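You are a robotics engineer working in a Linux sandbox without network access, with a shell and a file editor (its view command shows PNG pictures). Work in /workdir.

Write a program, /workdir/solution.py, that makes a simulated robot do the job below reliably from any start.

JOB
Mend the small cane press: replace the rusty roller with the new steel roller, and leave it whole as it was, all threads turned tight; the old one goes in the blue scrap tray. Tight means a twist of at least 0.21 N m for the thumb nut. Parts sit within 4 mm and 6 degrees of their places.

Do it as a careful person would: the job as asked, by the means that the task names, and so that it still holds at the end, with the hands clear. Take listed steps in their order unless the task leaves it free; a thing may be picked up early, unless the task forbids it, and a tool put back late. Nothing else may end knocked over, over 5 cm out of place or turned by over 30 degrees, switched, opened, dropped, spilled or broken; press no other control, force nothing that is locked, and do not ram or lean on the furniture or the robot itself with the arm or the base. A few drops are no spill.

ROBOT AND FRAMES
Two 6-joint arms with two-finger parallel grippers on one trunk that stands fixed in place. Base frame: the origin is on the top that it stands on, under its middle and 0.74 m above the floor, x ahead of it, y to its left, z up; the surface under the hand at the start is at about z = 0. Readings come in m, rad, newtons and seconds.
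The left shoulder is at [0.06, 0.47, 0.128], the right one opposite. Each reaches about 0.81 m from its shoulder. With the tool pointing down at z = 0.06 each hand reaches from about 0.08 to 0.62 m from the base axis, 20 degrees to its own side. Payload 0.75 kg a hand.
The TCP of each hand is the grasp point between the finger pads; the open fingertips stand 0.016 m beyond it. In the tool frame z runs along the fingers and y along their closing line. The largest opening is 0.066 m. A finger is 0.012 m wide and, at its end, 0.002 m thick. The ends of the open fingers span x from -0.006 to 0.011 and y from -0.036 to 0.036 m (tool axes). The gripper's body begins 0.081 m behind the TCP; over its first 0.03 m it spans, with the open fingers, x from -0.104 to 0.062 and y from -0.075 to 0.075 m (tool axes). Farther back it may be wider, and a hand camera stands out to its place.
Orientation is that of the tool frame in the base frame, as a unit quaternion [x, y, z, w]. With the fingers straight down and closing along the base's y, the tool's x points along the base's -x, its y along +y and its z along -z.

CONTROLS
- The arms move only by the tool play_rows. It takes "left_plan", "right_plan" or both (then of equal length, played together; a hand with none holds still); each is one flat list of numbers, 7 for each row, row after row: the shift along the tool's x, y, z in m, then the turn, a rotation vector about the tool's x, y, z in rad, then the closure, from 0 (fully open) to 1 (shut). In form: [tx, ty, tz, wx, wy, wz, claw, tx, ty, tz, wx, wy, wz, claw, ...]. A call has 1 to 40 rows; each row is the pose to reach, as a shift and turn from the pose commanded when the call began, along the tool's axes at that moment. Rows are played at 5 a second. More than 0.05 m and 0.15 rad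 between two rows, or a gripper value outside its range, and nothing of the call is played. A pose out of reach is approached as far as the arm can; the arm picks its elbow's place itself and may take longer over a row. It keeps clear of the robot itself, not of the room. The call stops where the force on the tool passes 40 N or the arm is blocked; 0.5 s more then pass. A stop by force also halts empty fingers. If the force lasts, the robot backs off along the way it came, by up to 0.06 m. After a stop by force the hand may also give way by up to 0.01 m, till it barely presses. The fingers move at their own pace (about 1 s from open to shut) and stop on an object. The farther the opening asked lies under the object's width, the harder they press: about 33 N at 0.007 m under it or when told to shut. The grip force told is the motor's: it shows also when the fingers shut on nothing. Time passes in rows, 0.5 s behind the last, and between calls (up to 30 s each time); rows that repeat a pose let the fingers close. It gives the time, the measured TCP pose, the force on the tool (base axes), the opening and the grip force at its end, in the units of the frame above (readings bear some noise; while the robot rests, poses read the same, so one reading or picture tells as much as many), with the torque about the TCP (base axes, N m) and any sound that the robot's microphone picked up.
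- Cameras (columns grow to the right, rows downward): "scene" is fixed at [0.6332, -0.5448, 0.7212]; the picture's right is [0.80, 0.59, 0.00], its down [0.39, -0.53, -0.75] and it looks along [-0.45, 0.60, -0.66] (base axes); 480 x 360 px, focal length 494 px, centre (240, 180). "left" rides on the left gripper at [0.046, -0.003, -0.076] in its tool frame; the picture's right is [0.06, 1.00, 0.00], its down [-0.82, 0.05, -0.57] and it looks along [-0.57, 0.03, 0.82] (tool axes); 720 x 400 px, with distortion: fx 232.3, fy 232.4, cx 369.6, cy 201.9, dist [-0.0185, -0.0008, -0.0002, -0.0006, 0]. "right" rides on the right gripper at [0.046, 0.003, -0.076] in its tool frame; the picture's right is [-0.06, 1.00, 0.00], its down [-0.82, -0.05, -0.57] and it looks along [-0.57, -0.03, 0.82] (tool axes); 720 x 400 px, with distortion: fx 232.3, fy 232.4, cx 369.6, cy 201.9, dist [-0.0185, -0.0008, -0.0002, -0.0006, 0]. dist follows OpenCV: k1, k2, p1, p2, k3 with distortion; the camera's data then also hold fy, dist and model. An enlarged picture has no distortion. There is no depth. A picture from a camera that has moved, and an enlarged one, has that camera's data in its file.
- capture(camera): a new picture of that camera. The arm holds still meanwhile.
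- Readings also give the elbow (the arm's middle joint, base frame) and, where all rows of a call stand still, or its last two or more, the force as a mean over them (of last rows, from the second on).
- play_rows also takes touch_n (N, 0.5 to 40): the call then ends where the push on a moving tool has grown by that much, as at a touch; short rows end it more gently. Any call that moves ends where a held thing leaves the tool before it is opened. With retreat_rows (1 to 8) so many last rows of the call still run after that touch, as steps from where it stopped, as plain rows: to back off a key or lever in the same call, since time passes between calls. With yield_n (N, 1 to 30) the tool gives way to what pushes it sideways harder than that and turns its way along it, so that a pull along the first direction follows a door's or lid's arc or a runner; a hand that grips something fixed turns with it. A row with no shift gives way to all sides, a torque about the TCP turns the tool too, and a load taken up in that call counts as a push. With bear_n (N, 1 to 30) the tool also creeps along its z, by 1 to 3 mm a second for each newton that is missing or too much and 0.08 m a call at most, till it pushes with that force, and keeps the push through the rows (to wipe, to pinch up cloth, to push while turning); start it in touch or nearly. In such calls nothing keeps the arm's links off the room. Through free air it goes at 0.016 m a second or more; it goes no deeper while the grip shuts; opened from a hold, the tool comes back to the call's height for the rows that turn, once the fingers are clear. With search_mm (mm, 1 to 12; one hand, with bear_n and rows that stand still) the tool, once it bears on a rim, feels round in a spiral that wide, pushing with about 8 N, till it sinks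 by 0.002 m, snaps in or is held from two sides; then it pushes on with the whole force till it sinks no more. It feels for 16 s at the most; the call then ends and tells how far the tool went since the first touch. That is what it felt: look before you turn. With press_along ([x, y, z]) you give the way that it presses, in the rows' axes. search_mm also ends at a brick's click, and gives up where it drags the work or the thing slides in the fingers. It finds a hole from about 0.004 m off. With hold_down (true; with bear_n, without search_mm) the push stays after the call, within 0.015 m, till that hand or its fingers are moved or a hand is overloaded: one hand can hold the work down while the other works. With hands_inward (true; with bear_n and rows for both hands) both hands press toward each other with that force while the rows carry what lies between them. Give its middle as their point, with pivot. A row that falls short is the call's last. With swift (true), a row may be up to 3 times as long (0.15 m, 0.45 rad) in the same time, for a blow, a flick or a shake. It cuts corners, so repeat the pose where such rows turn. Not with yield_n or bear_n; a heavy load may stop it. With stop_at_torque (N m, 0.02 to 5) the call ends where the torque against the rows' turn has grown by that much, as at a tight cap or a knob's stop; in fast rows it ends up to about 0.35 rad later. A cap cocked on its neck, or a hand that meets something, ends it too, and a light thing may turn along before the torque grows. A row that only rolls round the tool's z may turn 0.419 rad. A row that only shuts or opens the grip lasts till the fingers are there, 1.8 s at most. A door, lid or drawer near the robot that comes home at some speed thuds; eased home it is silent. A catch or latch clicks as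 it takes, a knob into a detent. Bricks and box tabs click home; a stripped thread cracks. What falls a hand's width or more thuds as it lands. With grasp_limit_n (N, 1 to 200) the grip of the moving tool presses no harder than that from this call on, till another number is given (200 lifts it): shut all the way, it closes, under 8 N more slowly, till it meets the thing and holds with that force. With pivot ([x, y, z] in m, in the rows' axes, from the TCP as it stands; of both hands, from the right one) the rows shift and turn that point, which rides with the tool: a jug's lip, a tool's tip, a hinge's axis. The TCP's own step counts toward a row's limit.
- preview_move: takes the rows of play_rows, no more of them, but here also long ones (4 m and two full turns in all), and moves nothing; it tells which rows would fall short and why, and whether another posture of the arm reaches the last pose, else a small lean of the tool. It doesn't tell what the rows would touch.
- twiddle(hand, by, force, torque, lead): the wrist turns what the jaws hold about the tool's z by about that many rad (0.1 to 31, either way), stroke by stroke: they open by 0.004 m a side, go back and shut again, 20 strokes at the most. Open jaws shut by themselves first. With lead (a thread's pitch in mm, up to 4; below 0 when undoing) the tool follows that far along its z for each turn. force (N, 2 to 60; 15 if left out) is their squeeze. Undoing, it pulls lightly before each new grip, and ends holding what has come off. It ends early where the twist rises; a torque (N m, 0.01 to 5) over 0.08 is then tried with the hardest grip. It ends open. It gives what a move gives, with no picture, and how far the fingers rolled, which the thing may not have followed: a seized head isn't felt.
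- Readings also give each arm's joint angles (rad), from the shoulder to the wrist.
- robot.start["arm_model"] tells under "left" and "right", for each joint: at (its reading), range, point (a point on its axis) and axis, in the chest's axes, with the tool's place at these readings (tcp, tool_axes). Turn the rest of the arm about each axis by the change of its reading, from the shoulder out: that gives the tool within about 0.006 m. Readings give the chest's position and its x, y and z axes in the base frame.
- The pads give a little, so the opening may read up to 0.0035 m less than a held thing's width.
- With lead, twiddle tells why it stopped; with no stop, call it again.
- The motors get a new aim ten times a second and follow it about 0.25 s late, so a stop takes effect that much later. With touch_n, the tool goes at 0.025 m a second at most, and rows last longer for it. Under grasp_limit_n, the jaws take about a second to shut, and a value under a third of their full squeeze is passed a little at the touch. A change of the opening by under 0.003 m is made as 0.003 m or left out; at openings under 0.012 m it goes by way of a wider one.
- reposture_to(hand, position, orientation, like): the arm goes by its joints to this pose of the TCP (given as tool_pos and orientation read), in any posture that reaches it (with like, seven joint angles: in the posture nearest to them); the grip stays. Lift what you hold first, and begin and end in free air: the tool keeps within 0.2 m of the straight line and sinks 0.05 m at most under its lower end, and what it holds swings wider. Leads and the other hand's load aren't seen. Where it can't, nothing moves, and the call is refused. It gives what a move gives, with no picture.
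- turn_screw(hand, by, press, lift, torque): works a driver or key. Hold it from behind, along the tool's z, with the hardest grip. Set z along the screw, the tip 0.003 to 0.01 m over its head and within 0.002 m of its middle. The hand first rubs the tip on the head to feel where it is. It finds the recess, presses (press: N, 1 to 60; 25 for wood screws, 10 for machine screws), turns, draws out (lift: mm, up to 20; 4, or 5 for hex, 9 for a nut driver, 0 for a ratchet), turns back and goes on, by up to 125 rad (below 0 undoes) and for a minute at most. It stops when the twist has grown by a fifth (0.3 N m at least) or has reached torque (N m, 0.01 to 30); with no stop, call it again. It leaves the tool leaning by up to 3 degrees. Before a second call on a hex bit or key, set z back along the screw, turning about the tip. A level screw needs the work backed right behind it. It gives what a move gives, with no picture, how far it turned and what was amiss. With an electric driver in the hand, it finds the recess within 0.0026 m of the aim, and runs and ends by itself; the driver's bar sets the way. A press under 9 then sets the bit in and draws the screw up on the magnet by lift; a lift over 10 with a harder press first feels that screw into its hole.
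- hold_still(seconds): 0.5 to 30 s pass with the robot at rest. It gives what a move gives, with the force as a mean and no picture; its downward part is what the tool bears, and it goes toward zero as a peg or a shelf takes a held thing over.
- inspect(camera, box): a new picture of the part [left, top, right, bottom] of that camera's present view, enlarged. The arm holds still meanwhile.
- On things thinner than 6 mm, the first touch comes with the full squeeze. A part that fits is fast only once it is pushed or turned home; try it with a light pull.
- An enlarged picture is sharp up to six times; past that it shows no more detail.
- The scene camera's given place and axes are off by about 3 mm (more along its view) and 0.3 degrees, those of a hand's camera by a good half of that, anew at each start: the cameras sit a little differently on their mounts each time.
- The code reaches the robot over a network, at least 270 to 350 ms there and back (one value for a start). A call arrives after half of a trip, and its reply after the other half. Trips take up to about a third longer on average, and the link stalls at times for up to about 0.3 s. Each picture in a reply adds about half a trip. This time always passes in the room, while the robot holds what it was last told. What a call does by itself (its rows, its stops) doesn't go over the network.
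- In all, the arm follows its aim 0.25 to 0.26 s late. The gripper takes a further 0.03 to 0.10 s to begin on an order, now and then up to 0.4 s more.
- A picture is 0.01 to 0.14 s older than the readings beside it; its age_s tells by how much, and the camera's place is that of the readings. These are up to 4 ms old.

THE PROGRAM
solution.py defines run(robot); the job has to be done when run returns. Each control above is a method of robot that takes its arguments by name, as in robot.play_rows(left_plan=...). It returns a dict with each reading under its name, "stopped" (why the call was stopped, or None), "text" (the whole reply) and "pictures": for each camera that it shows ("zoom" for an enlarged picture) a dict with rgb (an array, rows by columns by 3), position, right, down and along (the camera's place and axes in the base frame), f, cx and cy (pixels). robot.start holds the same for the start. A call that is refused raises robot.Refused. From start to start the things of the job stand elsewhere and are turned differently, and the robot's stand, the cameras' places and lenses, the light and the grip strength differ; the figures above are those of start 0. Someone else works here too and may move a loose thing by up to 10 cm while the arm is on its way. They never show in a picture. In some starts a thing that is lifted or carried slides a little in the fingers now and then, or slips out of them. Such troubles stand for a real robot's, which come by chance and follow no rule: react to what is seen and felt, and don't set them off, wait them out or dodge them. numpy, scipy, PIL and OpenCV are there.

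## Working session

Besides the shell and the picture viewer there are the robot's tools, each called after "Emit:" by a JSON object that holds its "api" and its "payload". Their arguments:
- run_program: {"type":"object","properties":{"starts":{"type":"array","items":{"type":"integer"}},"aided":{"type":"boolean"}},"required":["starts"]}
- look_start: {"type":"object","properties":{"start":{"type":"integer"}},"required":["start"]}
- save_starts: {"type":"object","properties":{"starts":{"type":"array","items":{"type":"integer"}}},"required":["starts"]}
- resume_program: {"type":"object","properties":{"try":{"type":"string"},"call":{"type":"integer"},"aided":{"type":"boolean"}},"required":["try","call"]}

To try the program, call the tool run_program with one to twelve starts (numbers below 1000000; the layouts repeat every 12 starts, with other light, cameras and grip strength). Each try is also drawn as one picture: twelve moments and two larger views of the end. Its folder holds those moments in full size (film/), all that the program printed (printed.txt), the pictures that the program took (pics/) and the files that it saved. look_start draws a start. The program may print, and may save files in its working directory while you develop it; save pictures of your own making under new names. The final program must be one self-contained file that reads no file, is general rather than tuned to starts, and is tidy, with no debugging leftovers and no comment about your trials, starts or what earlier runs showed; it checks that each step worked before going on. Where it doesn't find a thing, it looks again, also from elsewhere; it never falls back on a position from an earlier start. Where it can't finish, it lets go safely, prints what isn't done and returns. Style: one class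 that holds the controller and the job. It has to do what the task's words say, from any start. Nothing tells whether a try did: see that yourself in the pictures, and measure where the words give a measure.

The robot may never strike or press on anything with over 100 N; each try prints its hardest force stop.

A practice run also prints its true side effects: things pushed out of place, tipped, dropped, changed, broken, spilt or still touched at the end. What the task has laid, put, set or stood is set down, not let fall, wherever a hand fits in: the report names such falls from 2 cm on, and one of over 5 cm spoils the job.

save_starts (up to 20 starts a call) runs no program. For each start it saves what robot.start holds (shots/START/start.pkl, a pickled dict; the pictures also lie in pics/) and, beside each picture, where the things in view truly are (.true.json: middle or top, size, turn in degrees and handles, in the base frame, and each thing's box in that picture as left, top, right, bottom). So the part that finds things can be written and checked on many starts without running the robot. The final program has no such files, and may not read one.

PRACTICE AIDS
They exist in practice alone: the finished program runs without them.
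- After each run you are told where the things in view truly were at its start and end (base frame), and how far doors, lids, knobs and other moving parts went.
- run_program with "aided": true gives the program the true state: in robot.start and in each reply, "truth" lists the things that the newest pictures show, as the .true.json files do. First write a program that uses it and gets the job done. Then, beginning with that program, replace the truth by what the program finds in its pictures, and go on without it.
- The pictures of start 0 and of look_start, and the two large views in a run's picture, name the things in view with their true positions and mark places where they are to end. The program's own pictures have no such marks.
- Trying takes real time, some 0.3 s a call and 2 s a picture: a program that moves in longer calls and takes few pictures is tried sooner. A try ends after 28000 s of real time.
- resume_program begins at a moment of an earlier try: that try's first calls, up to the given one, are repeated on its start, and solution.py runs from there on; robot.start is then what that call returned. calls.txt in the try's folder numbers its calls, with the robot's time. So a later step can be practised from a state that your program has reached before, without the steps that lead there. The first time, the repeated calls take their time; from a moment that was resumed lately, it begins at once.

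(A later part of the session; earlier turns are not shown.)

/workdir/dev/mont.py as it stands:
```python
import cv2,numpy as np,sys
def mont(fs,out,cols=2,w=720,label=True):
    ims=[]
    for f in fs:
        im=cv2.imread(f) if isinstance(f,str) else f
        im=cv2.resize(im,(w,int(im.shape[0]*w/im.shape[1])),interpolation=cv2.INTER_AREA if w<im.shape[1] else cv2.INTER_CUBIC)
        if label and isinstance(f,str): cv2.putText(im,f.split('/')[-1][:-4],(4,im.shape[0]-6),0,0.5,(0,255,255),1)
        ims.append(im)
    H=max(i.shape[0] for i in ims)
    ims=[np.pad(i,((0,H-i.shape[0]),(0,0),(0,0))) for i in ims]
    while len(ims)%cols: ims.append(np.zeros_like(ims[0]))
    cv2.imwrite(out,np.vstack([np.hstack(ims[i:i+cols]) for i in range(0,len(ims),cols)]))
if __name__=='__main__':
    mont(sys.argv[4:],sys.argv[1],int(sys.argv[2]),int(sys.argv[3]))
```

```bash
cd /workdir/dev; cat e_ctl.py z_debug.py build.sh
```

```text
# ---------------------------------------------------------------- the controller and the job

class PressMender:
    def __init__(self, robot):
        self.robot, self.start, self.reading = robot, robot.start, robot.start
        self.arms = {hand: make_arm(robot.start, hand) for hand in HANDS}
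        self.things = {name: Record(shape=shape(solids), pose=None) for name, solids in PARTS.items()}
        self.press, self.fitted = None, set(SEATS) - {"new roller"}
        self.scene_error = np.eye(4)
        for hand, arm in self.arms.items():
            arm.mounts.append(to_twist(inverse(self.read_tool(hand)) @ make_view(robot.start["pictures"][hand]).pose))
            arm.to_tool = inverse(self.mount(hand))

    # ------------------------------------------------------------ readings and where the hands truly are

    def call(self, control, **arguments):
        self.reading = {**self.reading, **getattr(self.robot, control)(**arguments)}
        return self.reading

    def read_tool(self, hand):
        return frame(self.reading[hand + "_tool_pos"], Rotation.from_quat(self.reading[hand + "_orientation"]).as_matrix())

    def gap(self, hand):
        return self.reading[hand + "_finger_gap"]

    def mount(self, hand):
        return from_twist(np.mean(self.arms[hand].mounts, 0))

    def read_camera(self, hand):
        """A picture taken since the last move tells the pose more finely than the joints do."""
        arm = self.arms[hand]
        return self.read_tool(hand) @ self.mount(hand) if arm.seen is None else arm.seen

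    def joints(self, hand):
        angles = np.array(self.reading[hand + "_joint angles"])[JOINTS]
        return solve_joints(self.arms[hand], self.read_camera(hand) @ inverse(self.mount(hand)), angles)[0]

    def basis(self, hand, angles):
        arm = self.arms[hand]
        return error_basis(arm, angles, self.mount(hand), WEIGHTS.get(arm.held, 0))

    def camera(self, hand):
        return self.read_camera(hand) @ from_twist(self.basis(hand, self.joints(hand)) @ self.arms[hand].errors)

    def camera_doubt(self, hand):
        basis = self.basis(hand, self.joints(hand))
        return basis @ self.arms[hand].doubt @ basis.T + spread(np.eye(4), 0.4, 0.1)

    def tool(self, hand):
        return self.camera(hand) @ self.arms[hand].to_tool

    def aim(self, hand, pose, angles):
        """Joint angles at which the tool truly has a pose, and whether it is within reach."""
        arm, mount = self.arms[hand], self.mount(hand)
        for _ in range(2):
            error = from_twist(self.basis(hand, angles) @ arm.errors)
            angles, reached = solve_joints(arm, pose @ inverse(mount @ error @ arm.to_tool), angles)
        return angles, reached

    # ------------------------------------------------------------ moving

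    def send(self, hand, commands, touching=False, **options):
        """Plays joint angles as rows, and keeps account of how far the command then leads each joint."""
        arm, start = self.arms[hand], self.joints(hand)
        origin = inverse(chain(arm, start + arm.slack)[0])
        rows = [[*to_twist(origin @ chain(arm, angles)[0]), arm.claw] for angles in commands]
        reply = self.call("play_rows", **{hand + "_plan": np.ravel(rows).tolist()}, **options)
        arm.seen = None
        ended = self.joints(hand)
        arm.slack = commands[-1] - ended
        if reply["stopped"] or "out of reach" in reply["text"]:
            arm.slack = np.zeros(6)
        elif not touching:
            trust = np.interp(np.abs(ended - start), (0.002, 0.004, 0.05), (0, 0.4, 1))
            usual = np.clip(commands[-1] - commands[-min(len(commands), 6)] + (ended - start) * 0.01, -1e-9, 1e-9) * 1e9 * DEAD_BAND
            arm.slack += trust * (usual - arm.slack)
        return reply

    def play(self, hand, poses, hold=1, **options):
        """Takes the tool through true poses, leading each joint by its dead band the way that it goes."""
        arm, commands = self.arms[hand], []
        angles = turning = self.joints(hand)
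        slack = np.clip(arm.slack, -DEAD_BAND - 0.004, DEAD_BAND + 0.004)
        for pose in poses:
            angles, reached = self.aim(hand, pose, angles)
            if not reached:
                raise RuntimeError(f"the {hand} hand cannot reach {pose[:3, 3].round(3)}")
            going = np.abs(angles - turning) > 0.0012
            slack = np.where(going, np.sign(angles - turning) * DEAD_BAND, slack)
            turning = np.where(going, angles, turning)
            commands.append(angles + slack)
        reply = self.send(hand, commands + commands[-1:] * hold, **options)
        trace("play", hand, len(poses), "miss", twist_text(to_twist(inverse(poses[-1]) @ self.tool(hand))), "q", ((self.joints(hand) - angles) * 1e3).round(),
              "F", reply[hand + "_wrist_force"], reply["stopped"] or "")
        return reply

    def wrist(self, hand):
        """How far the last joint has rolled about the tool's z."""
        arm = self.arms[hand]
        return self.joints(hand)[-1] * np.sign(arm.axes[-1] @ arm.tool[:3, 2])

    def roll_to(self, hand, angle, opening, **options):
        """Sets the fingers, then rolls the wrist alone."""
        arm, start, by = self.arms[hand], self.joints(hand), angle - self.wrist(hand)
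        arm.claw = float(np.clip(1 - opening / OPENING, 0, 1))
        rows = [[0, 0, 0, 0, 0, rolled, arm.claw] for rolled in np.linspace(0, by, int(abs(by) / 0.41) + 2)]
        reply = self.call("play_rows", **{hand + "_plan": np.ravel(rows).tolist()}, **options)
        arm.seen = None
        arm.slack = np.zeros(6) if reply["stopped"] else np.r_[(arm.slack + start - self.joints(hand))[:5], 0]
        trace("roll", hand, "%.2f -> %.2f" % (angle - by, self.wrist(hand)), "gap %.1f" % (self.gap(hand) / MM), reply[hand + "_finger_force"], "at", (self.tool(hand)[:3, 3] - self.press[:3, 3]) / MM,
              reply[hand + "_wrist_force"], reply[hand + "_wrist_torque"], reply["stopped"] or "", reply.get("sound", ""))
        return reply

    def move(self, hand, pose, pace=0.03, hold=1, **options):
        """A straight move of pace metres a row at most."""
        while True:
            start = self.tool(hand)
            twist = to_twist(inverse(start) @ pose)
            count = int(np.ceil(max(np.linalg.norm(twist[:3]) / pace, np.linalg.norm(twist[3:]) / min(4 * pace, 0.11), 1)))
            shares = np.arange(1, min(count, 40 - hold) + 1) / count
            reply = self.play(hand, [between(start, pose, share) for share in shares], hold, **options)
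            if shares[-1] == 1 or reply["stopped"]:
                return reply

    def miss(self, hand, pose):
        twist = to_twist(inverse(pose) @ self.tool(hand))
        return np.linalg.norm(twist[:3]), np.linalg.norm(twist[3:])

    def settle(self, hand, pose, within=0.001, tries=5):
        """Corrects the tool's pose in free air till the friction of the joints leaves it close."""
        for _ in range(tries):
            distance, angle = self.miss(hand, pose)
            if distance < within and angle < within * 9:
                break
            self.move(hand, pose, 0.01, hold=2)

    def set_fingers(self, hand, opening, **options):
        arm = self.arms[hand]
        arm.claw = float(np.clip(1 - opening / OPENING, 0, 1))
        self.send(hand, [self.joints(hand) + arm.slack] * 2, touching=True, **options)

    # ------------------------------------------------------------ looking

    def look(self, camera, points):
        """An enlarged picture that holds the given points; its pose is where the camera truly is."""
        whole = self.start["pictures"][camera]
        size = np.array(whole["rgb"].shape[1::-1])
        pose = self.camera(camera) if camera in HANDS else make_view(whole).pose @ self.scene_error
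        lens = Record(f=whole["f"], centre=np.array([whole["cx"], whole["cy"]]))
        pixels = np.clip(project(lens, apply(inverse(pose), points)), 0, size)
        half = size / 2 * np.clip(((np.ptp(pixels, axis=0) + 24) / size).max(), 1 / 6, 0.9)
        middle = np.clip((pixels.min(0) + pixels.max(0)) / 2, half, size - half)
        window = np.r_[middle - half, middle + half].round().astype(int).tolist()
        view = make_view(self.call("inspect", camera=camera, box=window)["pictures"]["zoom"])
        if camera in HANDS:
            arm = self.arms[camera]
            if arm.seen is None:
                arm.mounts.append(to_twist(inverse(self.read_tool(camera)) @ view.pose))
            arm.seen = view.pose
            view.pose, view.doubt = self.camera(camera), self.camera_doubt(camera)
        else:
            view.pose, view.doubt = view.pose @ self.scene_error, spread(np.eye(4), 2, 0.15)
        return view

    def hiding(self, view, *left_out):
        """What may stand before other things in a picture, as shapes with their poses in the camera's frame."""
        scene = [(fingers(self.gap(hand)), self.tool(hand)) for hand in HANDS]
        scene += [(thing.shape, self.place(name)) for name, thing in self.things.items()
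                  if name not in left_out and name not in self.fitted and thing.pose is not None]
        if "press" not in left_out:
            scene.append((press_with(self.fitted), self.press))
        return [(body, inverse(view.pose) @ pose) for body, pose in scene]

    def place(self, name):
        holder = [hand for hand, arm in self.arms.items() if arm.held == name]
        return self.tool(holder[0]) @ self.things[name].pose if holder else self.things[name].pose

    def find_fingers(self, hand):
        """Measures where the camera sits on the hand."""
        arm, body = self.arms[hand], fingers(self.gap(hand))
        view = self.look(hand, apply(self.tool(hand), np.array([(x, y, z) for x, z in ((12, 20), (-12, -10)) for y in (-42, 42)]) * MM))
        found = locate(view, body, arm.to_tool, spread(np.eye(4), 1.7, 0.17))
        snap("fingers", view, found)
        if found is None or found.fit < 0.5:
            return False
        trace("fingers", hand, twist_text(to_twist(inverse(arm.to_tool) @ found.pose)), found.fit)
        arm.to_tool = found.pose
        return True

    def check_press(self, hand, view=None):
        """Learns the arm's faults from where the press appears to the hand's camera."""
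        arm, body = self.arms[hand], press_with(self.fitted)
        view = view or self.look(hand, apply(self.press, body.corners))
        guess = inverse(view.pose) @ self.press
        found = locate(view, body, guess, 2 * view.doubt + spread(np.eye(4), 0.7, 0.2), self.hiding(view, "press"))
        snap("press", view, found)
        if found is None or found.fit < 0.5 or found.length < 300:
            trace("press not found", found and (found.fit, found.length))
            return False
        basis, surprise = self.basis(hand, self.joints(hand)), to_twist(guess @ inverse(found.pose))
        noise = found.covariance / 6 + spread(np.eye(4), 0.15, 0.04)
        gain = arm.doubt @ basis.T @ np.linalg.inv(basis @ arm.doubt @ basis.T + noise)
        arm.errors, arm.doubt = arm.errors + gain @ surprise, arm.doubt - gain @ basis @ arm.doubt
        view.pose, view.doubt = self.camera(hand), self.camera_doubt(hand)
        trace("press", hand, "fit %.2f len %d" % (found.fit, found.length), "surprise at tool", twist_text(adjoint(inverse(arm.to_tool)) @ surprise))
        return True

WEIGHTS = {"new roller": 3, "rusty roller": 3, "top roller": 3, "bridge": 1}

import pickle, os
np.set_printoptions(precision=2, suppress=True, linewidth=200)
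_n = [0, 0]
_log = open("trace.txt", "w")
def trace(*a):
    print(f"[{_n[1]}]", *a, file=_log, flush=True)
def twist_text(x):
    return f"{(x[:3]*1000).round(1)} {np.degrees(x[3:]).round(1)}"
def snap(name, view, *found):
    im = np.asarray(view.rgb)[..., ::-1].copy()
    for f, col in zip(found, ((255, 0, 255), (0, 255, 255), (255, 255, 0))):
        if f is not None:
            for u in f.edges.pixels: cv2.circle(im, tuple(np.round(u * 16).astype(int)), 12, col, -1, cv2.LINE_AA, 4)
            name += "_%02d" % (f.fit * 100)
    _n[0] += 1
    cv2.imwrite(f"s{_n[1]:03d}_{_n[0]:03d}_{name.replace(' ', '')}.jpg", im)
_call = PressMender.call
def _counted(self, control, **k):
    _n[1] += 1
    r = _call(self, control, **k)
    if control not in ("play_rows", "inspect"): trace(control, k, [l for l in r["text"].split("\n") if not l.startswith(("left_", "right_", "chest", "time_s"))])
    if control == "inspect": pickle.dump({a: b for a, b in r.items() if a != "pictures"}, open(f"r{_n[1]:03d}.pkl", "wb"))
    return r
PressMender.call = _counted
def truth(self, name):
    out = [t for t in self.reading.get("truth", []) if t["name"] == name]
    return [(t["centre"], t["yaw"], t["tilt"]) for t in out]
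def checkpoint(m, name=""):
    d = {k: v for k, v in m.__dict__.items() if k != "robot"}
    d["reading"] = {k: v for k, v in d["reading"].items() if k != "pictures"}
    pickle.dump((d, _n[1]), open(f"ck{_n[1]:03d}.pkl", "wb")); trace("checkpoint", name)
def restore(robot, run, n):
    m = PressMender.__new__(PressMender)
    d, _n[1] = pickle.load(open(f"/workdir/runs/{run}/ck{n:03d}.pkl", "rb"))
    m.__dict__.update(d); m.robot = robot
    return m
#!/bin/bash
cd /workdir/dev; cat a_core.py b_models.py c_vision.py d_arm.py e_ctl.py $(ls f_*.py 2>/dev/null) z_debug.py "$@" > ../solution.py; python3 -m py_compile ../solution.py
```

```bash
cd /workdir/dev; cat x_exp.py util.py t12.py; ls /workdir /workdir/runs
```

```text
def run(robot):
    m = restore(robot, "009_start9", 130); P = m.press
    at = lambda x, y, z: apply(P, np.array([x, y, z]) * MM)
    home = {h: hand_pose((0.28, 0.3 * s, 0.27), -s * 45 * DEG) for h, s in (("left", 1), ("right", -1))}
    log = {}
    def keep(name, view): log[name] = (view.rgb, view.pose, view.f, view.centre, m.tool("right"), m.gap("right"))
    scene = make_view(m.start["pictures"]["scene"]).pose
    G = hand_pose(at(110, -80, 200), 90 * DEG)
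    a = np.arctan2(*(G[:3, 3] - scene[:3, 3])[1::-1])
    for k, f in enumerate((a + 90 * DEG, a + 180 * DEG, a + 270 * DEG)):
        f = (f + np.pi) % (2 * np.pi) - np.pi
        try: m.move("right", hand_pose(G[:3, 3], f))
        except RuntimeError as e: trace(e); continue
        keep(f"hand{k}", m.look("scene", apply(m.tool("right"), np.array([(x, y, z) for x in (-100, 80) for y in (-70, 70) for z in (15, -130)]) * MM)))
    h = "right"
    m.move(h, hand_pose(at(0, -60, 240), 90 * DEG)); m.check_press(h); m.set_fingers(h, 0.036)
    G = hand_pose(at(0, 3, 170), 90 * DEG)
    m.move(h, shift(z=0.04) @ G); m.check_press(h); m.settle(h, shift(z=0.025) @ G, 0.0015); m.move(h, G, 0.008); m.settle(h, G, 0.0012)
    m.set_fingers(h, 0); trace("gap", m.gap(h))
    G = m.tool(h); checkpoint(m)
    m.move(h, shift(z=0.06) @ G, 0.006); trace("gap", m.gap(h))
    keep("bridge_hand", m.look(h, [at(0, 0, 200) + d for d in (-0.1, 0.1)]))
    keep("bridge_scene", m.look("scene", [at(x, y, z) for x in (-40, 40) for y in (-75, 75) for z in (110, 230)])); trace(truth(m, "press bridge"))
    m.fitted.discard("bridge")
    Q = hand_pose(at(125, 3, 230), 90 * DEG); m.move(h, Q); m.check_press(h)
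    m.move(h, shift(z=-0.17) @ Q); m.move(h, shift(z=-0.188) @ Q, 0.004)
    m.set_fingers(h, 0.036); m.move(h, shift(z=-0.12) @ Q); keep("parked", m.look(h, [at(125 + d, d, 0) for d in (-80, 80)])); trace(truth(m, "press bridge"))
    m.move(h, Q)
    for k, (p, f) in enumerate((((0, -40, 225), 90), ((0, 40, 215), 90), ((70, -20, 215), 160), ((0, -30, 215), -80))):
        m.move(h, hand_pose(at(*p), f * DEG)); m.check_press(h)
        keep(f"slot{k}", m.look(h, [at(x, y, z) for x in (-36, 36) for y in ((52, 64) if f > 0 else (-52, -64)) for z in (100, 170)]))
    m.move(h, hand_pose(at(0, -30, 215), 0)); m.move(h, hand_pose(at(0, -30, 225), 90 * DEG))
    checkpoint(m)
    pickle.dump(log, open("log.pkl", "wb"))
    for k, v in log.items(): cv2.imwrite(f"k_{k}.png", v[0][..., ::-1])
import sys, json, pickle, glob, time
sys.path.insert(0,'/workdir/dev')
from mont import mont
for _f in ('a_core','b_models','c_vision'): exec(open(f'/workdir/dev/{_f}.py').read())
np.set_printoptions(precision=2,suppress=True,linewidth=170)
def load(path):
    c=json.load(open(path.replace('.png','.json'))); rgb=cv2.imread(path)[...,::-1].copy()
    if 'dist' in c:
        K=np.array([[c['f'],0,c['cx']-.5],[0,c['fy'],c['cy']-.5],[0,0,1]]); K2=K.copy(); K2[1,1]=c['f']
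        rgb=cv2.undistort(rgb,K,np.array(c['dist']),None,K2)
    c['rgb']=rgb; return make_view(c)
def draw(v,outs,k=1,cols=((255,0,255),(0,255,255),(255,255,0),(255,0,0),(255,255,255))):
    im=cv2.resize(np.asarray(v.rgb),None,fx=k,fy=k,interpolation=cv2.INTER_CUBIC)[...,::-1].copy()
    for j,o in enumerate(outs):
        if o is None: continue
        for u in o.pixels: cv2.circle(im,tuple(np.round(((u+.5)*k-.5)*16).astype(int)),int(12*k**.5),cols[j%len(cols)],-1,cv2.LINE_AA,4)
    return im
def mount(h):
    sg=-1 if h=='left' else 1
    return frame([0.0464,0.0028*sg,-0.0761])@turn('z',np.radians(90+3.36*sg))@turn('x',np.radians(-35.08))
def tool(r,h): return frame(r[h+'_tool_pos'],Rotation.from_quat(r[h+'_orientation']).as_matrix())
def show(x): return f'{x[:3]*1000} {np.degrees(x[3:])}'
def delta(A,B):
    """A relative to B, base axes"""
    return np.r_[A[:3,3]-B[:3,3],Rotation.from_matrix(A[:3,:3]@B[:3,:3].T).as_rotvec()]
def scatter(sets,w=240,h=170,title=''):
    im=np.full((h,w,3),255,np.uint8); X=np.concatenate([s[0] for s in sets]); Y=np.concatenate([s[1] for s in sets])
    x0,x1,y0,y1=X.min(),X.max()+1e-9,Y.min(),Y.max()+1e-9
    f=lambda x,y:(int(8+(x-x0)/(x1-x0)*(w-16)),int(h-16-(y-y0)/(y1-y0)*(h-32)))
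    cv2.line(im,f(0,y0),f(0,y1),(200,200,200)); cv2.line(im,f(x0,0),f(x1,0),(200,200,200))
    for s,c in zip(sets,((200,0,0),(0,0,220),(0,150,0),(0,0,0))):
        for x,y in zip(*s): cv2.circle(im,f(x,y),1,c,-1)
    cv2.putText(im,f'{title} y {y0:.2f}..{y1:.2f}',(3,11),0,.38,(0,0,0)); cv2.putText(im,f'x {x0:.1f}..{x1:.1f}',(3,h-3),0,.38,(0,0,0)); cv2.rectangle(im,(0,0),(w-1,h-1),(0,0,0))
    return im
from util import *
def truths(i):
    T={}
    for c in ('scene','left','right'):
        t=json.load(open(f'/workdir/shots/{i}/pics/000_{c}.true.json'))
        for x in (t if isinstance(t,list) else t['things']):
            if 'centre' in x: T[x['name']]=shift(*x['centre'][:2])@turn('z',np.radians(x['yaw']-90))
    return T
if __name__=='__main__':
  C=catalogue()
  press=shape(press_solids()+[s for n in ('rusty roller','top roller','bridge','front nut','back nut') for s in moved(C[n].solids,C[n].seat)])
  rest=shape(rest_solids()+moved(C['new roller'].solids,at(78,0,36))); tray=shape(tray_solids()); ims=[]
  for i in range(12):
    v=load(f'/workdir/shots/{i}/pics/000_scene.png'); T=truths(i); oth=[]; outs=[]; print(v.table)
    for name,body,n,full,paint in (('press bridge',press,24,360,GREEN),('blue scrap tray',tray,15,180,BLUE),('roller rest',rest,30,360,WOOD)):
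        t0=time.time()
        c=sweep(v,body,[turn('z',a*DEG*full/n) for a in range(n)],(0,-.4),(.42,.4),oth,.012 if body is not rest else .01); t1=time.time()
        R=[]
        for p in c:
            cov=carry(inverse(v.pose),spread(p,(8,8,1),(.2,.2,6)))+spread(np.eye(4),3,.3)
            f=locate(v,body,inverse(v.pose)@p,cov,oth,1200)
            if f: R.append(f); f.paint=painted(v,body,f.pose,paint,oth)
        b=max(R,key=lambda f:f.fit*(1+f.paint)); outs.append(b.edges)
        print(i,name,np.array([f.fit for f in R]),np.array([f.paint for f in R]),show(delta(v.pose@b.pose,T[name])) if name in T else '')
        oth=oth+[(body,b.pose)]
    pal=np.array([(0,200,0),(60,60,60),(255,0,0),(0,0,200),(0,140,255),(255,255,255)],np.float32)
    ims.append(np.clip(v.cues@pal+v.bare[...,None]*np.array((60,110,110)),0,255).astype(np.uint8))
  mont(ims,'/tmp/m.png',4,480)
/workdir:
__pycache__
dev
pics
runs
shots
solution.py
start0

/workdir/runs:
002_start1
003_start0
003_start10
003_start7
004_start10
005_start9
006_start7
006_start9
007_start9
008_start2
008_start9
009_start2
009_start9
010_start9
```

View /workdir/start0/pics/000_scene.png

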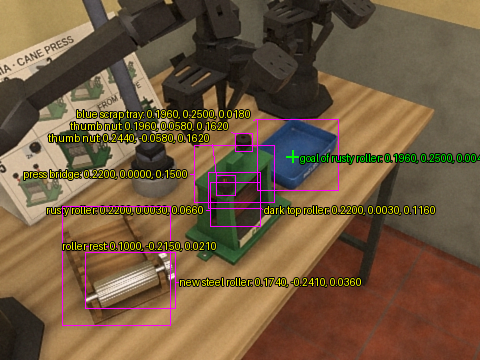

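```bash
cd /workdir; ls runs/002_start1 runs/002_start1/pics runs/003_start0/pics pics | head -120; cat runs/010_start9/calls.txt | tail -5
```

```text
pics:
all_a.png
m.png
m2.png
p.png
z.png

runs/002_start1:
pics

runs/002_start1/pics:
000_left.json
000_left.png
000_right.json
000_right.png
000_scene.json
000_scene.png

runs/003_start0/pics:
000_left.json
000_left.png
000_right.json
000_right.png
000_scene.json
000_scene.png
001_zoom.json
001_zoom.png
002_zoom.json
002_zoom.png
003_zoom.json
003_zoom.png
004_zoom.json
004_zoom.png
169 328.4 s inspect
170 329.0 s inspect
171 332.7 s play_rows
172 333.0 s inspect
173 333.7 s inspect
```

```bash
cd /workdir; python3 dev/mont.py /tmp/m.png 2 720 runs/003_start0/pics/00[1-4]_zoom.png; ls runs/003_start0 runs/003_start7/pics runs/003_start10/pics
```

```text
runs/003_start0:
calls.txt
film
film.png
pics
printed.txt
solution.py

runs/003_start10/pics:
000_left.json
000_left.png
000_right.json
000_right.png
000_scene.json
000_scene.png
001_zoom.json
001_zoom.png
002_zoom.json
002_zoom.png
003_zoom.json
003_zoom.png
004_zoom.json
004_zoom.png

runs/003_start7/pics:
000_left.json
000_left.png
000_right.json
000_right.png
000_scene.json
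000_scene.png
001_zoom.json
001_zoom.png
002_zoom.json
002_zoom.png
003_zoom.json
003_zoom.png
004_zoom.json
004_zoom.png
```

View /tmp/m.png

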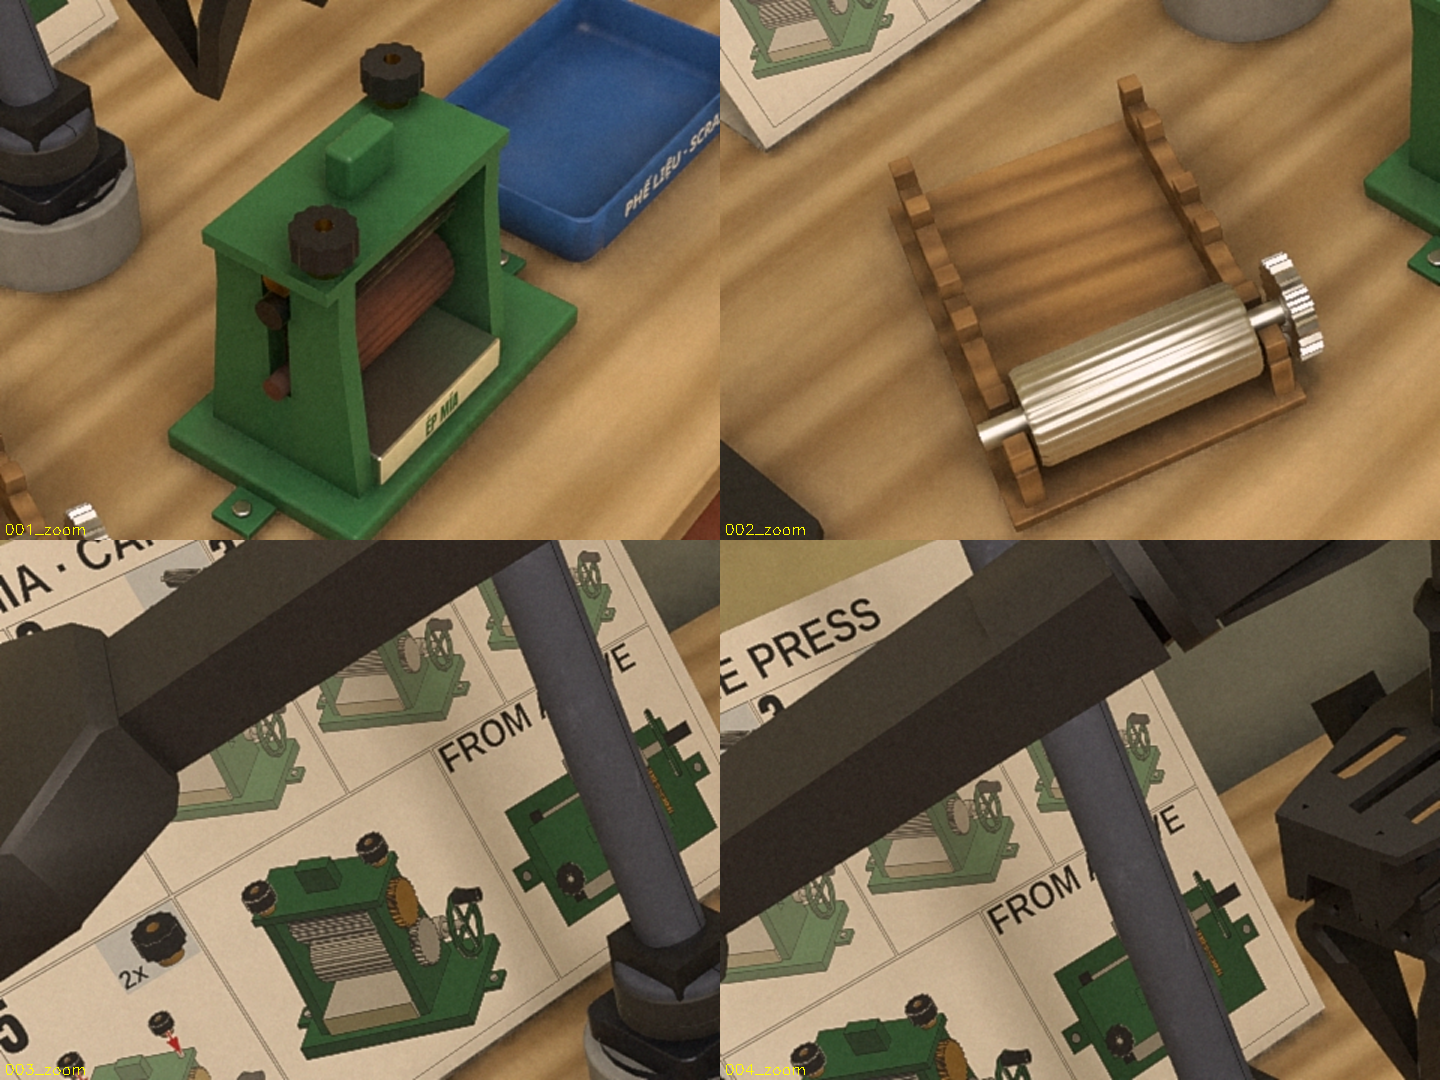

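```bash
cd /workdir; sed -n '/^def run/,$p' runs/009_start9/solution.py; grep -v "^\[[0-9]*\] press" runs/009_start9/trace.txt | sed -n 1,75p | cut -c1-220
```

```text
def run(robot):
    m = PressMender(robot)
    T = {t['name']: t for t in robot.start['truth']}
    m.press = shift(*T['press bridge']['centre'][:2]); P = m.press
    at = lambda x, y, z: apply(P, np.array([x, y, z]) * MM)
    home = {h: hand_pose((0.28, 0.3 * s, 0.27), -s * 45 * DEG) for h, s in (("left", 1), ("right", -1))}
    for h in HANDS: m.move(h, home[h]); m.find_fingers(h)
    for h, s in (("right", -1), ("left", 1)):
        for p, f in (((0, 90 * s, 250), 90), ((60, 80 * s, 225), 130), ((-20, 80 * s, 225), 50), ((0, 130 * s, 200), 90)):
            m.move(h, hand_pose(at(*p), -s * f * DEG)); m.check_press(h)
        name = h + " nut"; seat = np.array(SEATS[name], float)
        m.move(h, hand_pose(at(*seat + (0, 0, 60)), -s * 90 * DEG)); m.check_press(h)
        m.roll_to(h, 2.85, 0.046); m.check_press(h)
        facing = heading(m.tool(h)) + np.pi
        G = hand_pose(at(*seat + (0, 0, 25)), facing)
        m.settle(h, shift(z=0.02) @ G, 0.002); m.move(h, G, 0.008); m.settle(h, G, 0.0015)
        checkpoint(m)
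        for i in range(14):
            m.roll_to(h, -2.85, 0)
            before = m.tool(h)
            m.move(h, shift(z=0.008) @ before, touching=True)
            rise = (m.tool(h) - before)[2, 3]
            m.look("scene", [at(*seat + d) for d in (-30, 40)]); trace("rise", rise * 1000, truth(m, "thumb nut"))
            if rise > 0.004: break
            m.move(h, before, touching=True)
            m.roll_to(h, 2.85, 0.046)
            G = shift(z=0.00113) @ G; m.settle(h, G, 0.0025)
        m.move(h, shift(z=0.03) @ m.tool(h), 0.01); m.look(h, [at(*seat + d) for d in (-50, 60)])
        m.look("scene", [at(*seat + d) for d in (-30, 60)]); trace(truth(m, "thumb nut"), m.gap(h), m.tool(h)[:3, 3] * 1000)
        m.fitted.discard(name)
        m.roll_to(h, 0, 0)
        Q = hand_pose(at(120, 100 * s, 220), -s * 90 * DEG); m.move(h, Q)
        m.move(h, shift(z=-0.17) @ Q); m.move(h, shift(z=-0.197) @ Q, 0.005)
        m.set_fingers(h, 0.05); m.move(h, shift(z=-0.12) @ Q); m.look(h, [at(120 + d, 100 * s + d, 0) for d in (-40, 40)]); trace(truth(m, "thumb nut"))
        m.move(h, Q); m.move(h, home[h])
        checkpoint(m)
[1] play left 8 miss [-1.  -0.6  3.8] [-0.1  0.9 -0.3] q [ 5. 12.  2. -4.  2. 11.] F [-4.6, 4.5, -3.2] 
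[2] fingers left [-1.3 -1.7  3.3] [0.2 0.  0.1] 0.9583333333333334
[3] play right 8 miss [0.3 0.6 0.1] [-0.  -0.3 -0.1] q [ 1. -4.  4.  1. -4. -1.] F [7.2, 7.2, 6.6] 
[4] fingers right [-0.4  0.3  2.2] [-0.1  0.1 -0.2] 0.9423850028450919
[5] play right 8 miss [ 1.2 -1.3  4.2] [-0.   0.8  0.3] q [-1.  6.  7. -6.  0.  4.] F [-4.6, -10.7, -6.3] 
[7] play right 7 miss [ 2.4  0.1 -1.1] [-0.2  0.2 -0. ] q [-5.  1. -5. -2.  9. -5.] F [-6.2, -9.2, -4.6] 
[9] play right 13 miss [-0.1  2.2 -0.3] [0.2 0.1 0. ] q [ 7.  5. -7. -3.  5.  8.] F [5.3, 11.5, 4.5] 
[11] play right 7 miss [-0.5 -0.6  0.2] [-0.  -0.4  0. ] q [-3. -1.  2.  3. -6. -2.] F [4.4, 10.6, 3.1] 
[13] play right 3 miss [0.8 0.3 1.2] [ 0.1  0.5 -0.1] q [ 2.  2.  2. -5.  3.  1.] F [-4.2, -11.7, -5.4] 
[15] roll right -0.43 -> 2.84 gap 46.1 0.1 at [ 24.16 -57.21 209.02] [-4.3, -7.9, -3.8] [0.04, 0.01, 0.02]  
[17] play right 2 miss [0.2 1.  0.5] [-0.2 -0.1  0.1] q [-1.  2. -1. -3. -0.  2.] F [5.0, 11.5, 4.4] 
[18] play right 3 miss [0.9 1.  0.3] [0.  0.4 0.2] q [-3. -0.  1.  2. -7.  1.] F [-0.2, 1.7, 5.1] 
[18] checkpoint 
[19] roll right 2.84 -> -2.84 gap 29.3 33.4 at [ 25.4  -57.76 174.59] [2.7, 6.0, 10.8] [-0.36, 0.11, -0.01]  
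[20] play right 1 miss [-1.2 -0.3  6.2] [ 0.  -0.3 -0.7] q [  0.   3.  17.   2. -14. -13.] F [-2.2, 1.7, -30.4] 
[21] rise 1.7724444748563606 [([0.244, -0.108, 0.163], 61.0, 0), ([0.196, 0.008, 0.162], 90.0, 0)]
[22] play right 1 miss [-1.3 -0.2 -1.7] [ 0.1  0.1 -0.8] q [  1.  -6.   2.   1.   2. -14.] F [5.1, 15.4, 1.9] 
[23] roll right -2.85 -> 2.84 gap 46.1 0.1 at [ 24.88 -59.29 177.06] [1.7, 4.6, -1.3] [-0.01, -0.06, 0.02]  
[24] roll right 2.84 -> -2.82 gap 29.0 33.0 at [ 23.91 -58.86 178.61] [-0.2, 2.5, -0.1] [0.25, 0.08, -0.03]  
[25] play right 1 miss [-0.3  0.   7.5] [-0.4 -0.5 -0.7] q [  2.   9.  13.  -4. -11.  -9.] F [-3.4, -4.7, -28.6] 
[26] rise 0.5262977866689333 [([0.244, -0.108, 0.164], 31.0, 0), ([0.196, 0.008, 0.162], 90.0, 0)]
[27] play right 1 miss [-0.3  0.1 -0.6] [-0.2 -0.6 -0.8] q [  0.   6. -11.  -1.  16. -13.] F [3.7, 12.4, 2.5] 
[28] roll right -2.84 -> 2.84 gap 46.1 0.1 at [ 25.01 -60.18 179.79] [5.4, 10.1, 1.2] [-0.17, 0.03, 0.02]  
[29] play right 1 miss [-0.6  0.3 -0.1] [ 0.1 -0.   0.8] q [-2. -1.  1.  1.  1. 11.] F [-2.6, -10.5, -3.0] 
[30] roll right 2.85 -> -2.83 gap 29.3 33.4 at [ 24.49 -58.57 178.41] [-3.3, -3.2, 7.7] [-0.07, -0.24, -0.03]  
[31] play right 1 miss [-0.5 -0.3  6.6] [-0.1 -0.5 -0.6] q [  1.   7.  12.   0.  -9. -10.] F [-4.0, -3.5, -31.7] 
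[32] rise 1.4464330590552577 [([0.244, -0.108, 0.165], 0.0, 0), ([0.196, 0.008, 0.162], 90.0, 0)]
[33] play right 1 miss [-0.6 -0.2 -1.4] [-0.  -0.2 -0.6] q [  1.   0.  -5.   1.   9. -10.] F [2.7, 11.5, -2.5] 
[34] roll right -2.84 -> 2.83 gap 46.1 0.0 at [ 23.77 -59.49 179.49] [2.0, 6.4, -2.9] [0.09, -0.12, 0.03]  
[35] roll right 2.83 -> -2.82 gap 29.3 33.7 at [ 23.7  -59.47 180.82] [5.5, 11.6, 2.1] [-0.12, 0.12, -0.04]  
[36] play right 1 miss [-0.7 -0.3  6.8] [-0.  -0.8 -0.4] q [-0.  9. 10.  3. -6. -8.] F [-3.8, -3.2, -30.1] 
[37] rise 1.2402797062921467 [([0.244, -0.108, 0.167], -30.0, 0), ([0.196, 0.008, 0.162], 90.0, 0)]
[38] play right 1 miss [-0.8 -0.2 -1.1] [ 0.  -0.1 -0.4] q [ 0. -2. -1.  1.  4. -7.] F [4.8, 11.1, 3.9] 
[39] roll right -2.83 -> 2.84 gap 46.1 0.1 at [ 23.37 -60.69 181.97] [1.6, 3.6, -2.3] [0.19, -0.03, -0.04]  
[40] play right 1 miss [-1.8 -0.9 -2.3] [-0.  -0.1  0.4] q [ 1. -6.  1. -1.  7.  8.] F [0.5, 1.2, 4.9] 
[41] play right 1 miss [-0.6 -0.2  0.5] [ 0.1 -0.2  0.4] q [0. 0. 1. 0. 2. 7.] F [-0.1, 2.0, 5.3] 
[42] roll right 2.85 -> -2.83 gap 29.5 33.1 at [ 24.09 -58.97 178.41] [-1.0, -1.7, 12.0] [0.09, -0.21, -0.05]  
[43] play right 1 miss [-0.4 -0.   6.6] [ 0.2 -0.7 -0.8] q [ -3.   8.  11.   6.  -9. -17.] F [-4.7, -3.4, -25.5] 
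[44] rise 1.3637605920925888 [([0.244, -0.108, 0.168], -61.0, 0), ([0.196, 0.008, 0.162], 90.0, 0)]
[45] play right 1 miss [-0.5  0.1 -1.3] [ 0.2 -0.1 -0.9] q [ -2.  -1.  -3.   4.   6. -17.] F [3.9, 9.6, 6.6] 
[46] roll right -2.85 -> 2.84 gap 46.3 0.0 at [ 24.47 -59.29 178.8 ] [2.6, 3.7, -0.5] [0.04, 0.0, 0.03]  
[47] roll right 2.84 -> -2.82 gap 29.5 32.6 at [ 23.7  -59.27 180.02] [0.6, 3.4, -0.6] [0.27, -0.18, -0.02]  
[48] play right 1 miss [-0.5 -0.2  7. ] [-0.2 -0.6 -0.4] q [ 1.  8. 12. -1. -9. -6.] F [-3.6, -5.2, -28.7] 
[49] rise 1.0347030048103723 [([0.244, -0.108, 0.169], -92.0, 0), ([0.196, 0.008, 0.162], 90.0, 0)]
[50] play right 1 miss [-0.7 -0.  -1. ] [-0.   0.  -0.4] q [ 1. -3.  0. -0.  2. -7.] F [4.6, 12.4, 7.2] 
[51] roll right -2.83 -> 2.83 gap 46.3 0.1 at [ 24.69 -60.29 181.71] [1.9, 3.1, 0.2] [-0.23, 0.07, 0.0]  
[52] roll right 2.83 -> -2.82 gap 29.5 33.1 at [ 23.61 -59.56 182.44] [4.0, 8.6, 6.6] [-0.05, 0.08, -0.04]  
[53] play right 1 miss [-0.7  0.4  1.2] [ 0.  -0.3 -0.6] q [ -2.   2.   2.   2.   2. -13.] F [-0.6, 0.1, -6.6] 
[54] rise 6.764371332958374 [([0.244, -0.109, 0.176], -125.0, 1), ([0.196, 0.008, 0.162], 90.0, 0)]
[55] play right 4 miss [-0.6  0.9  3.9] [-0.1 -0.4 -0.1] q [-2.  2. 10.  1. -5. -4.] F [-0.5, 0.8, -6.9] 
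[57] [([0.244, -0.11, 0.203], -125.0, 1), ([0.196, 0.008, 0.162], 90.0, 0)] 0.0295 [ 242.86 -111.21  215.65]
[58] roll right -2.84 -> -0.02 gap 29.5 32.9 at [ 23.83 -62.13 219.29] [-0.1, 0.2, -4.5] [0.21, -0.2, 0.0]  
[59] play right 4 miss [ 4.5 -1.8 -0.4] [-0.3  0.1  1. ] q [-11.  -4.   4.   3.   5.   7.] F [-9.3, -9.0, -5.8] 
[60] play right 6 miss [-2.1 -1.8  1.3] [-0.2 -0.1  0.1] q [ -2.  11. -12.   5.   3.  -2.] F [-1.4, -1.4, 3.1] 
[61] play right 6 miss [-2.   2.9 -2.9] [ 0.  -0.2 -0.3] q [ 7. -8.  1.  2.  3.  2.] F [1.8, 1.7, 10.0] 
[63] play right 3 miss [-0.5  4.5  2.7] [-0.5  0.3 -0.1] q [8. 1. 8. 3. 0. 5.] F [-0.4, 0.0, -6.0] 
[64] [([0.338, -0.15, 0.012], 99.0, 0), ([0.196, 0.008, 0.162], 90.0, 0)]
[65] play right 5 miss [ 0.8 -0.5 -0.1] [-0.1 -0.1  0.1] q [-3. -1.  2.  2. -1. -2.] F [-0.7, 0.6, -5.6] 
[66] play right 8 miss [-0.7  1.  -5.5] [-0.1 -1.3 -0.3] q [  1. -10.  -9.   4.  -3.  -4.] F [6.8, 6.6, 4.0] 
[66] checkpoint 
[67] play left 9 miss [-1.1 -1.1 -0.8] [-1.3  0.7  0.1] q [ 14.   8. -15. -26.  12.   6.] F [-5.5, 16.0, -10.0] 
[69] play left 7 miss [3.  1.9 0.8] [-0.   0.  -0.1] q [-7.  2. -1. -1. -1. -5.] F [-9.4, 17.0, -10.3] 
[71] play left 13 miss [-1.1 -1.6  1.2] [-0.6 -0.   0.1] q [  7.   9. -10. -10.   4.   4.] F [5.9, -18.3, 7.9] 
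[73] play left 7 miss [ 1.9 -0.5 -1.4] [-0.3 -0.3 -0.2] q [  1. -11.  11.  -3.  -6.   4.] F [5.2, -13.1, 3.9] 
[75] play left 3 miss [ 0.3  2.1 -0.3] [0.1 0.2 0.2] q [-4.  5. -8.  0.  7. -8.] F [-4.6, 16.9, -8.5] 
[77] roll left 0.31 -> 2.83 gap 46.1 0.0 at [-24.05  54.87 209.1 ] [-1.9, 6.8, -1.6] [-0.18, -0.09, 0.05]  
[79] play left 2 miss [0.3 1.6 3.2] [0.3 0.2 0.4] q [  5.   1.   8.  -6. -11.  -3.] F [5.3, -17.7, 5.4] 
[80] play left 1 miss [-1.3  1.4  0.2] [ 0.2 -0.   0.4] q [ 5. -2.  4. -3. -1. -3.] F [2.6, -11.9, 1.4] 
[81] play left 3 miss [-0.4  2.1 -4.1] [0.2 0.2 0.5] q [  6.  -1. -12.  -4.  10.  -2.] F [4.3, -16.0, 5.1] 
[82] play left 1 miss [-0.5  1.1  0. ] [0.2 0.2 0.5] q [ 4. -3.  5. -4. -5. -4.] F [4.8, -15.1, 4.9] 
[82] checkpoint 
[83] roll left 2.85 -> -2.84 gap 29.8 33.0 at [-24.88  58.04 175.87] [5.0, -15.8, 8.5] [0.34, 0.0, -0.08]  
[84] play left 1 miss [-0.1 -0.1  7.9] [-0.1 -0.2 -0.7] q [ -0.   3.  21.   0. -20.  11.] F [-1.6, 7.4, -19.7] 
[85] rise 0.09101428300767322 [([0.338, -0.15, 0.012], 99.0, 0), ([0.196, 0.008, 0.163], 56.0, 0)]
[86] play left 1 miss [-0.1 -0.  -0.1] [ 0.1  0.2 -0.8] q [ 0. -4.  6. -0. -7. 14.] F [7.6, -17.1, 7.8] 
```

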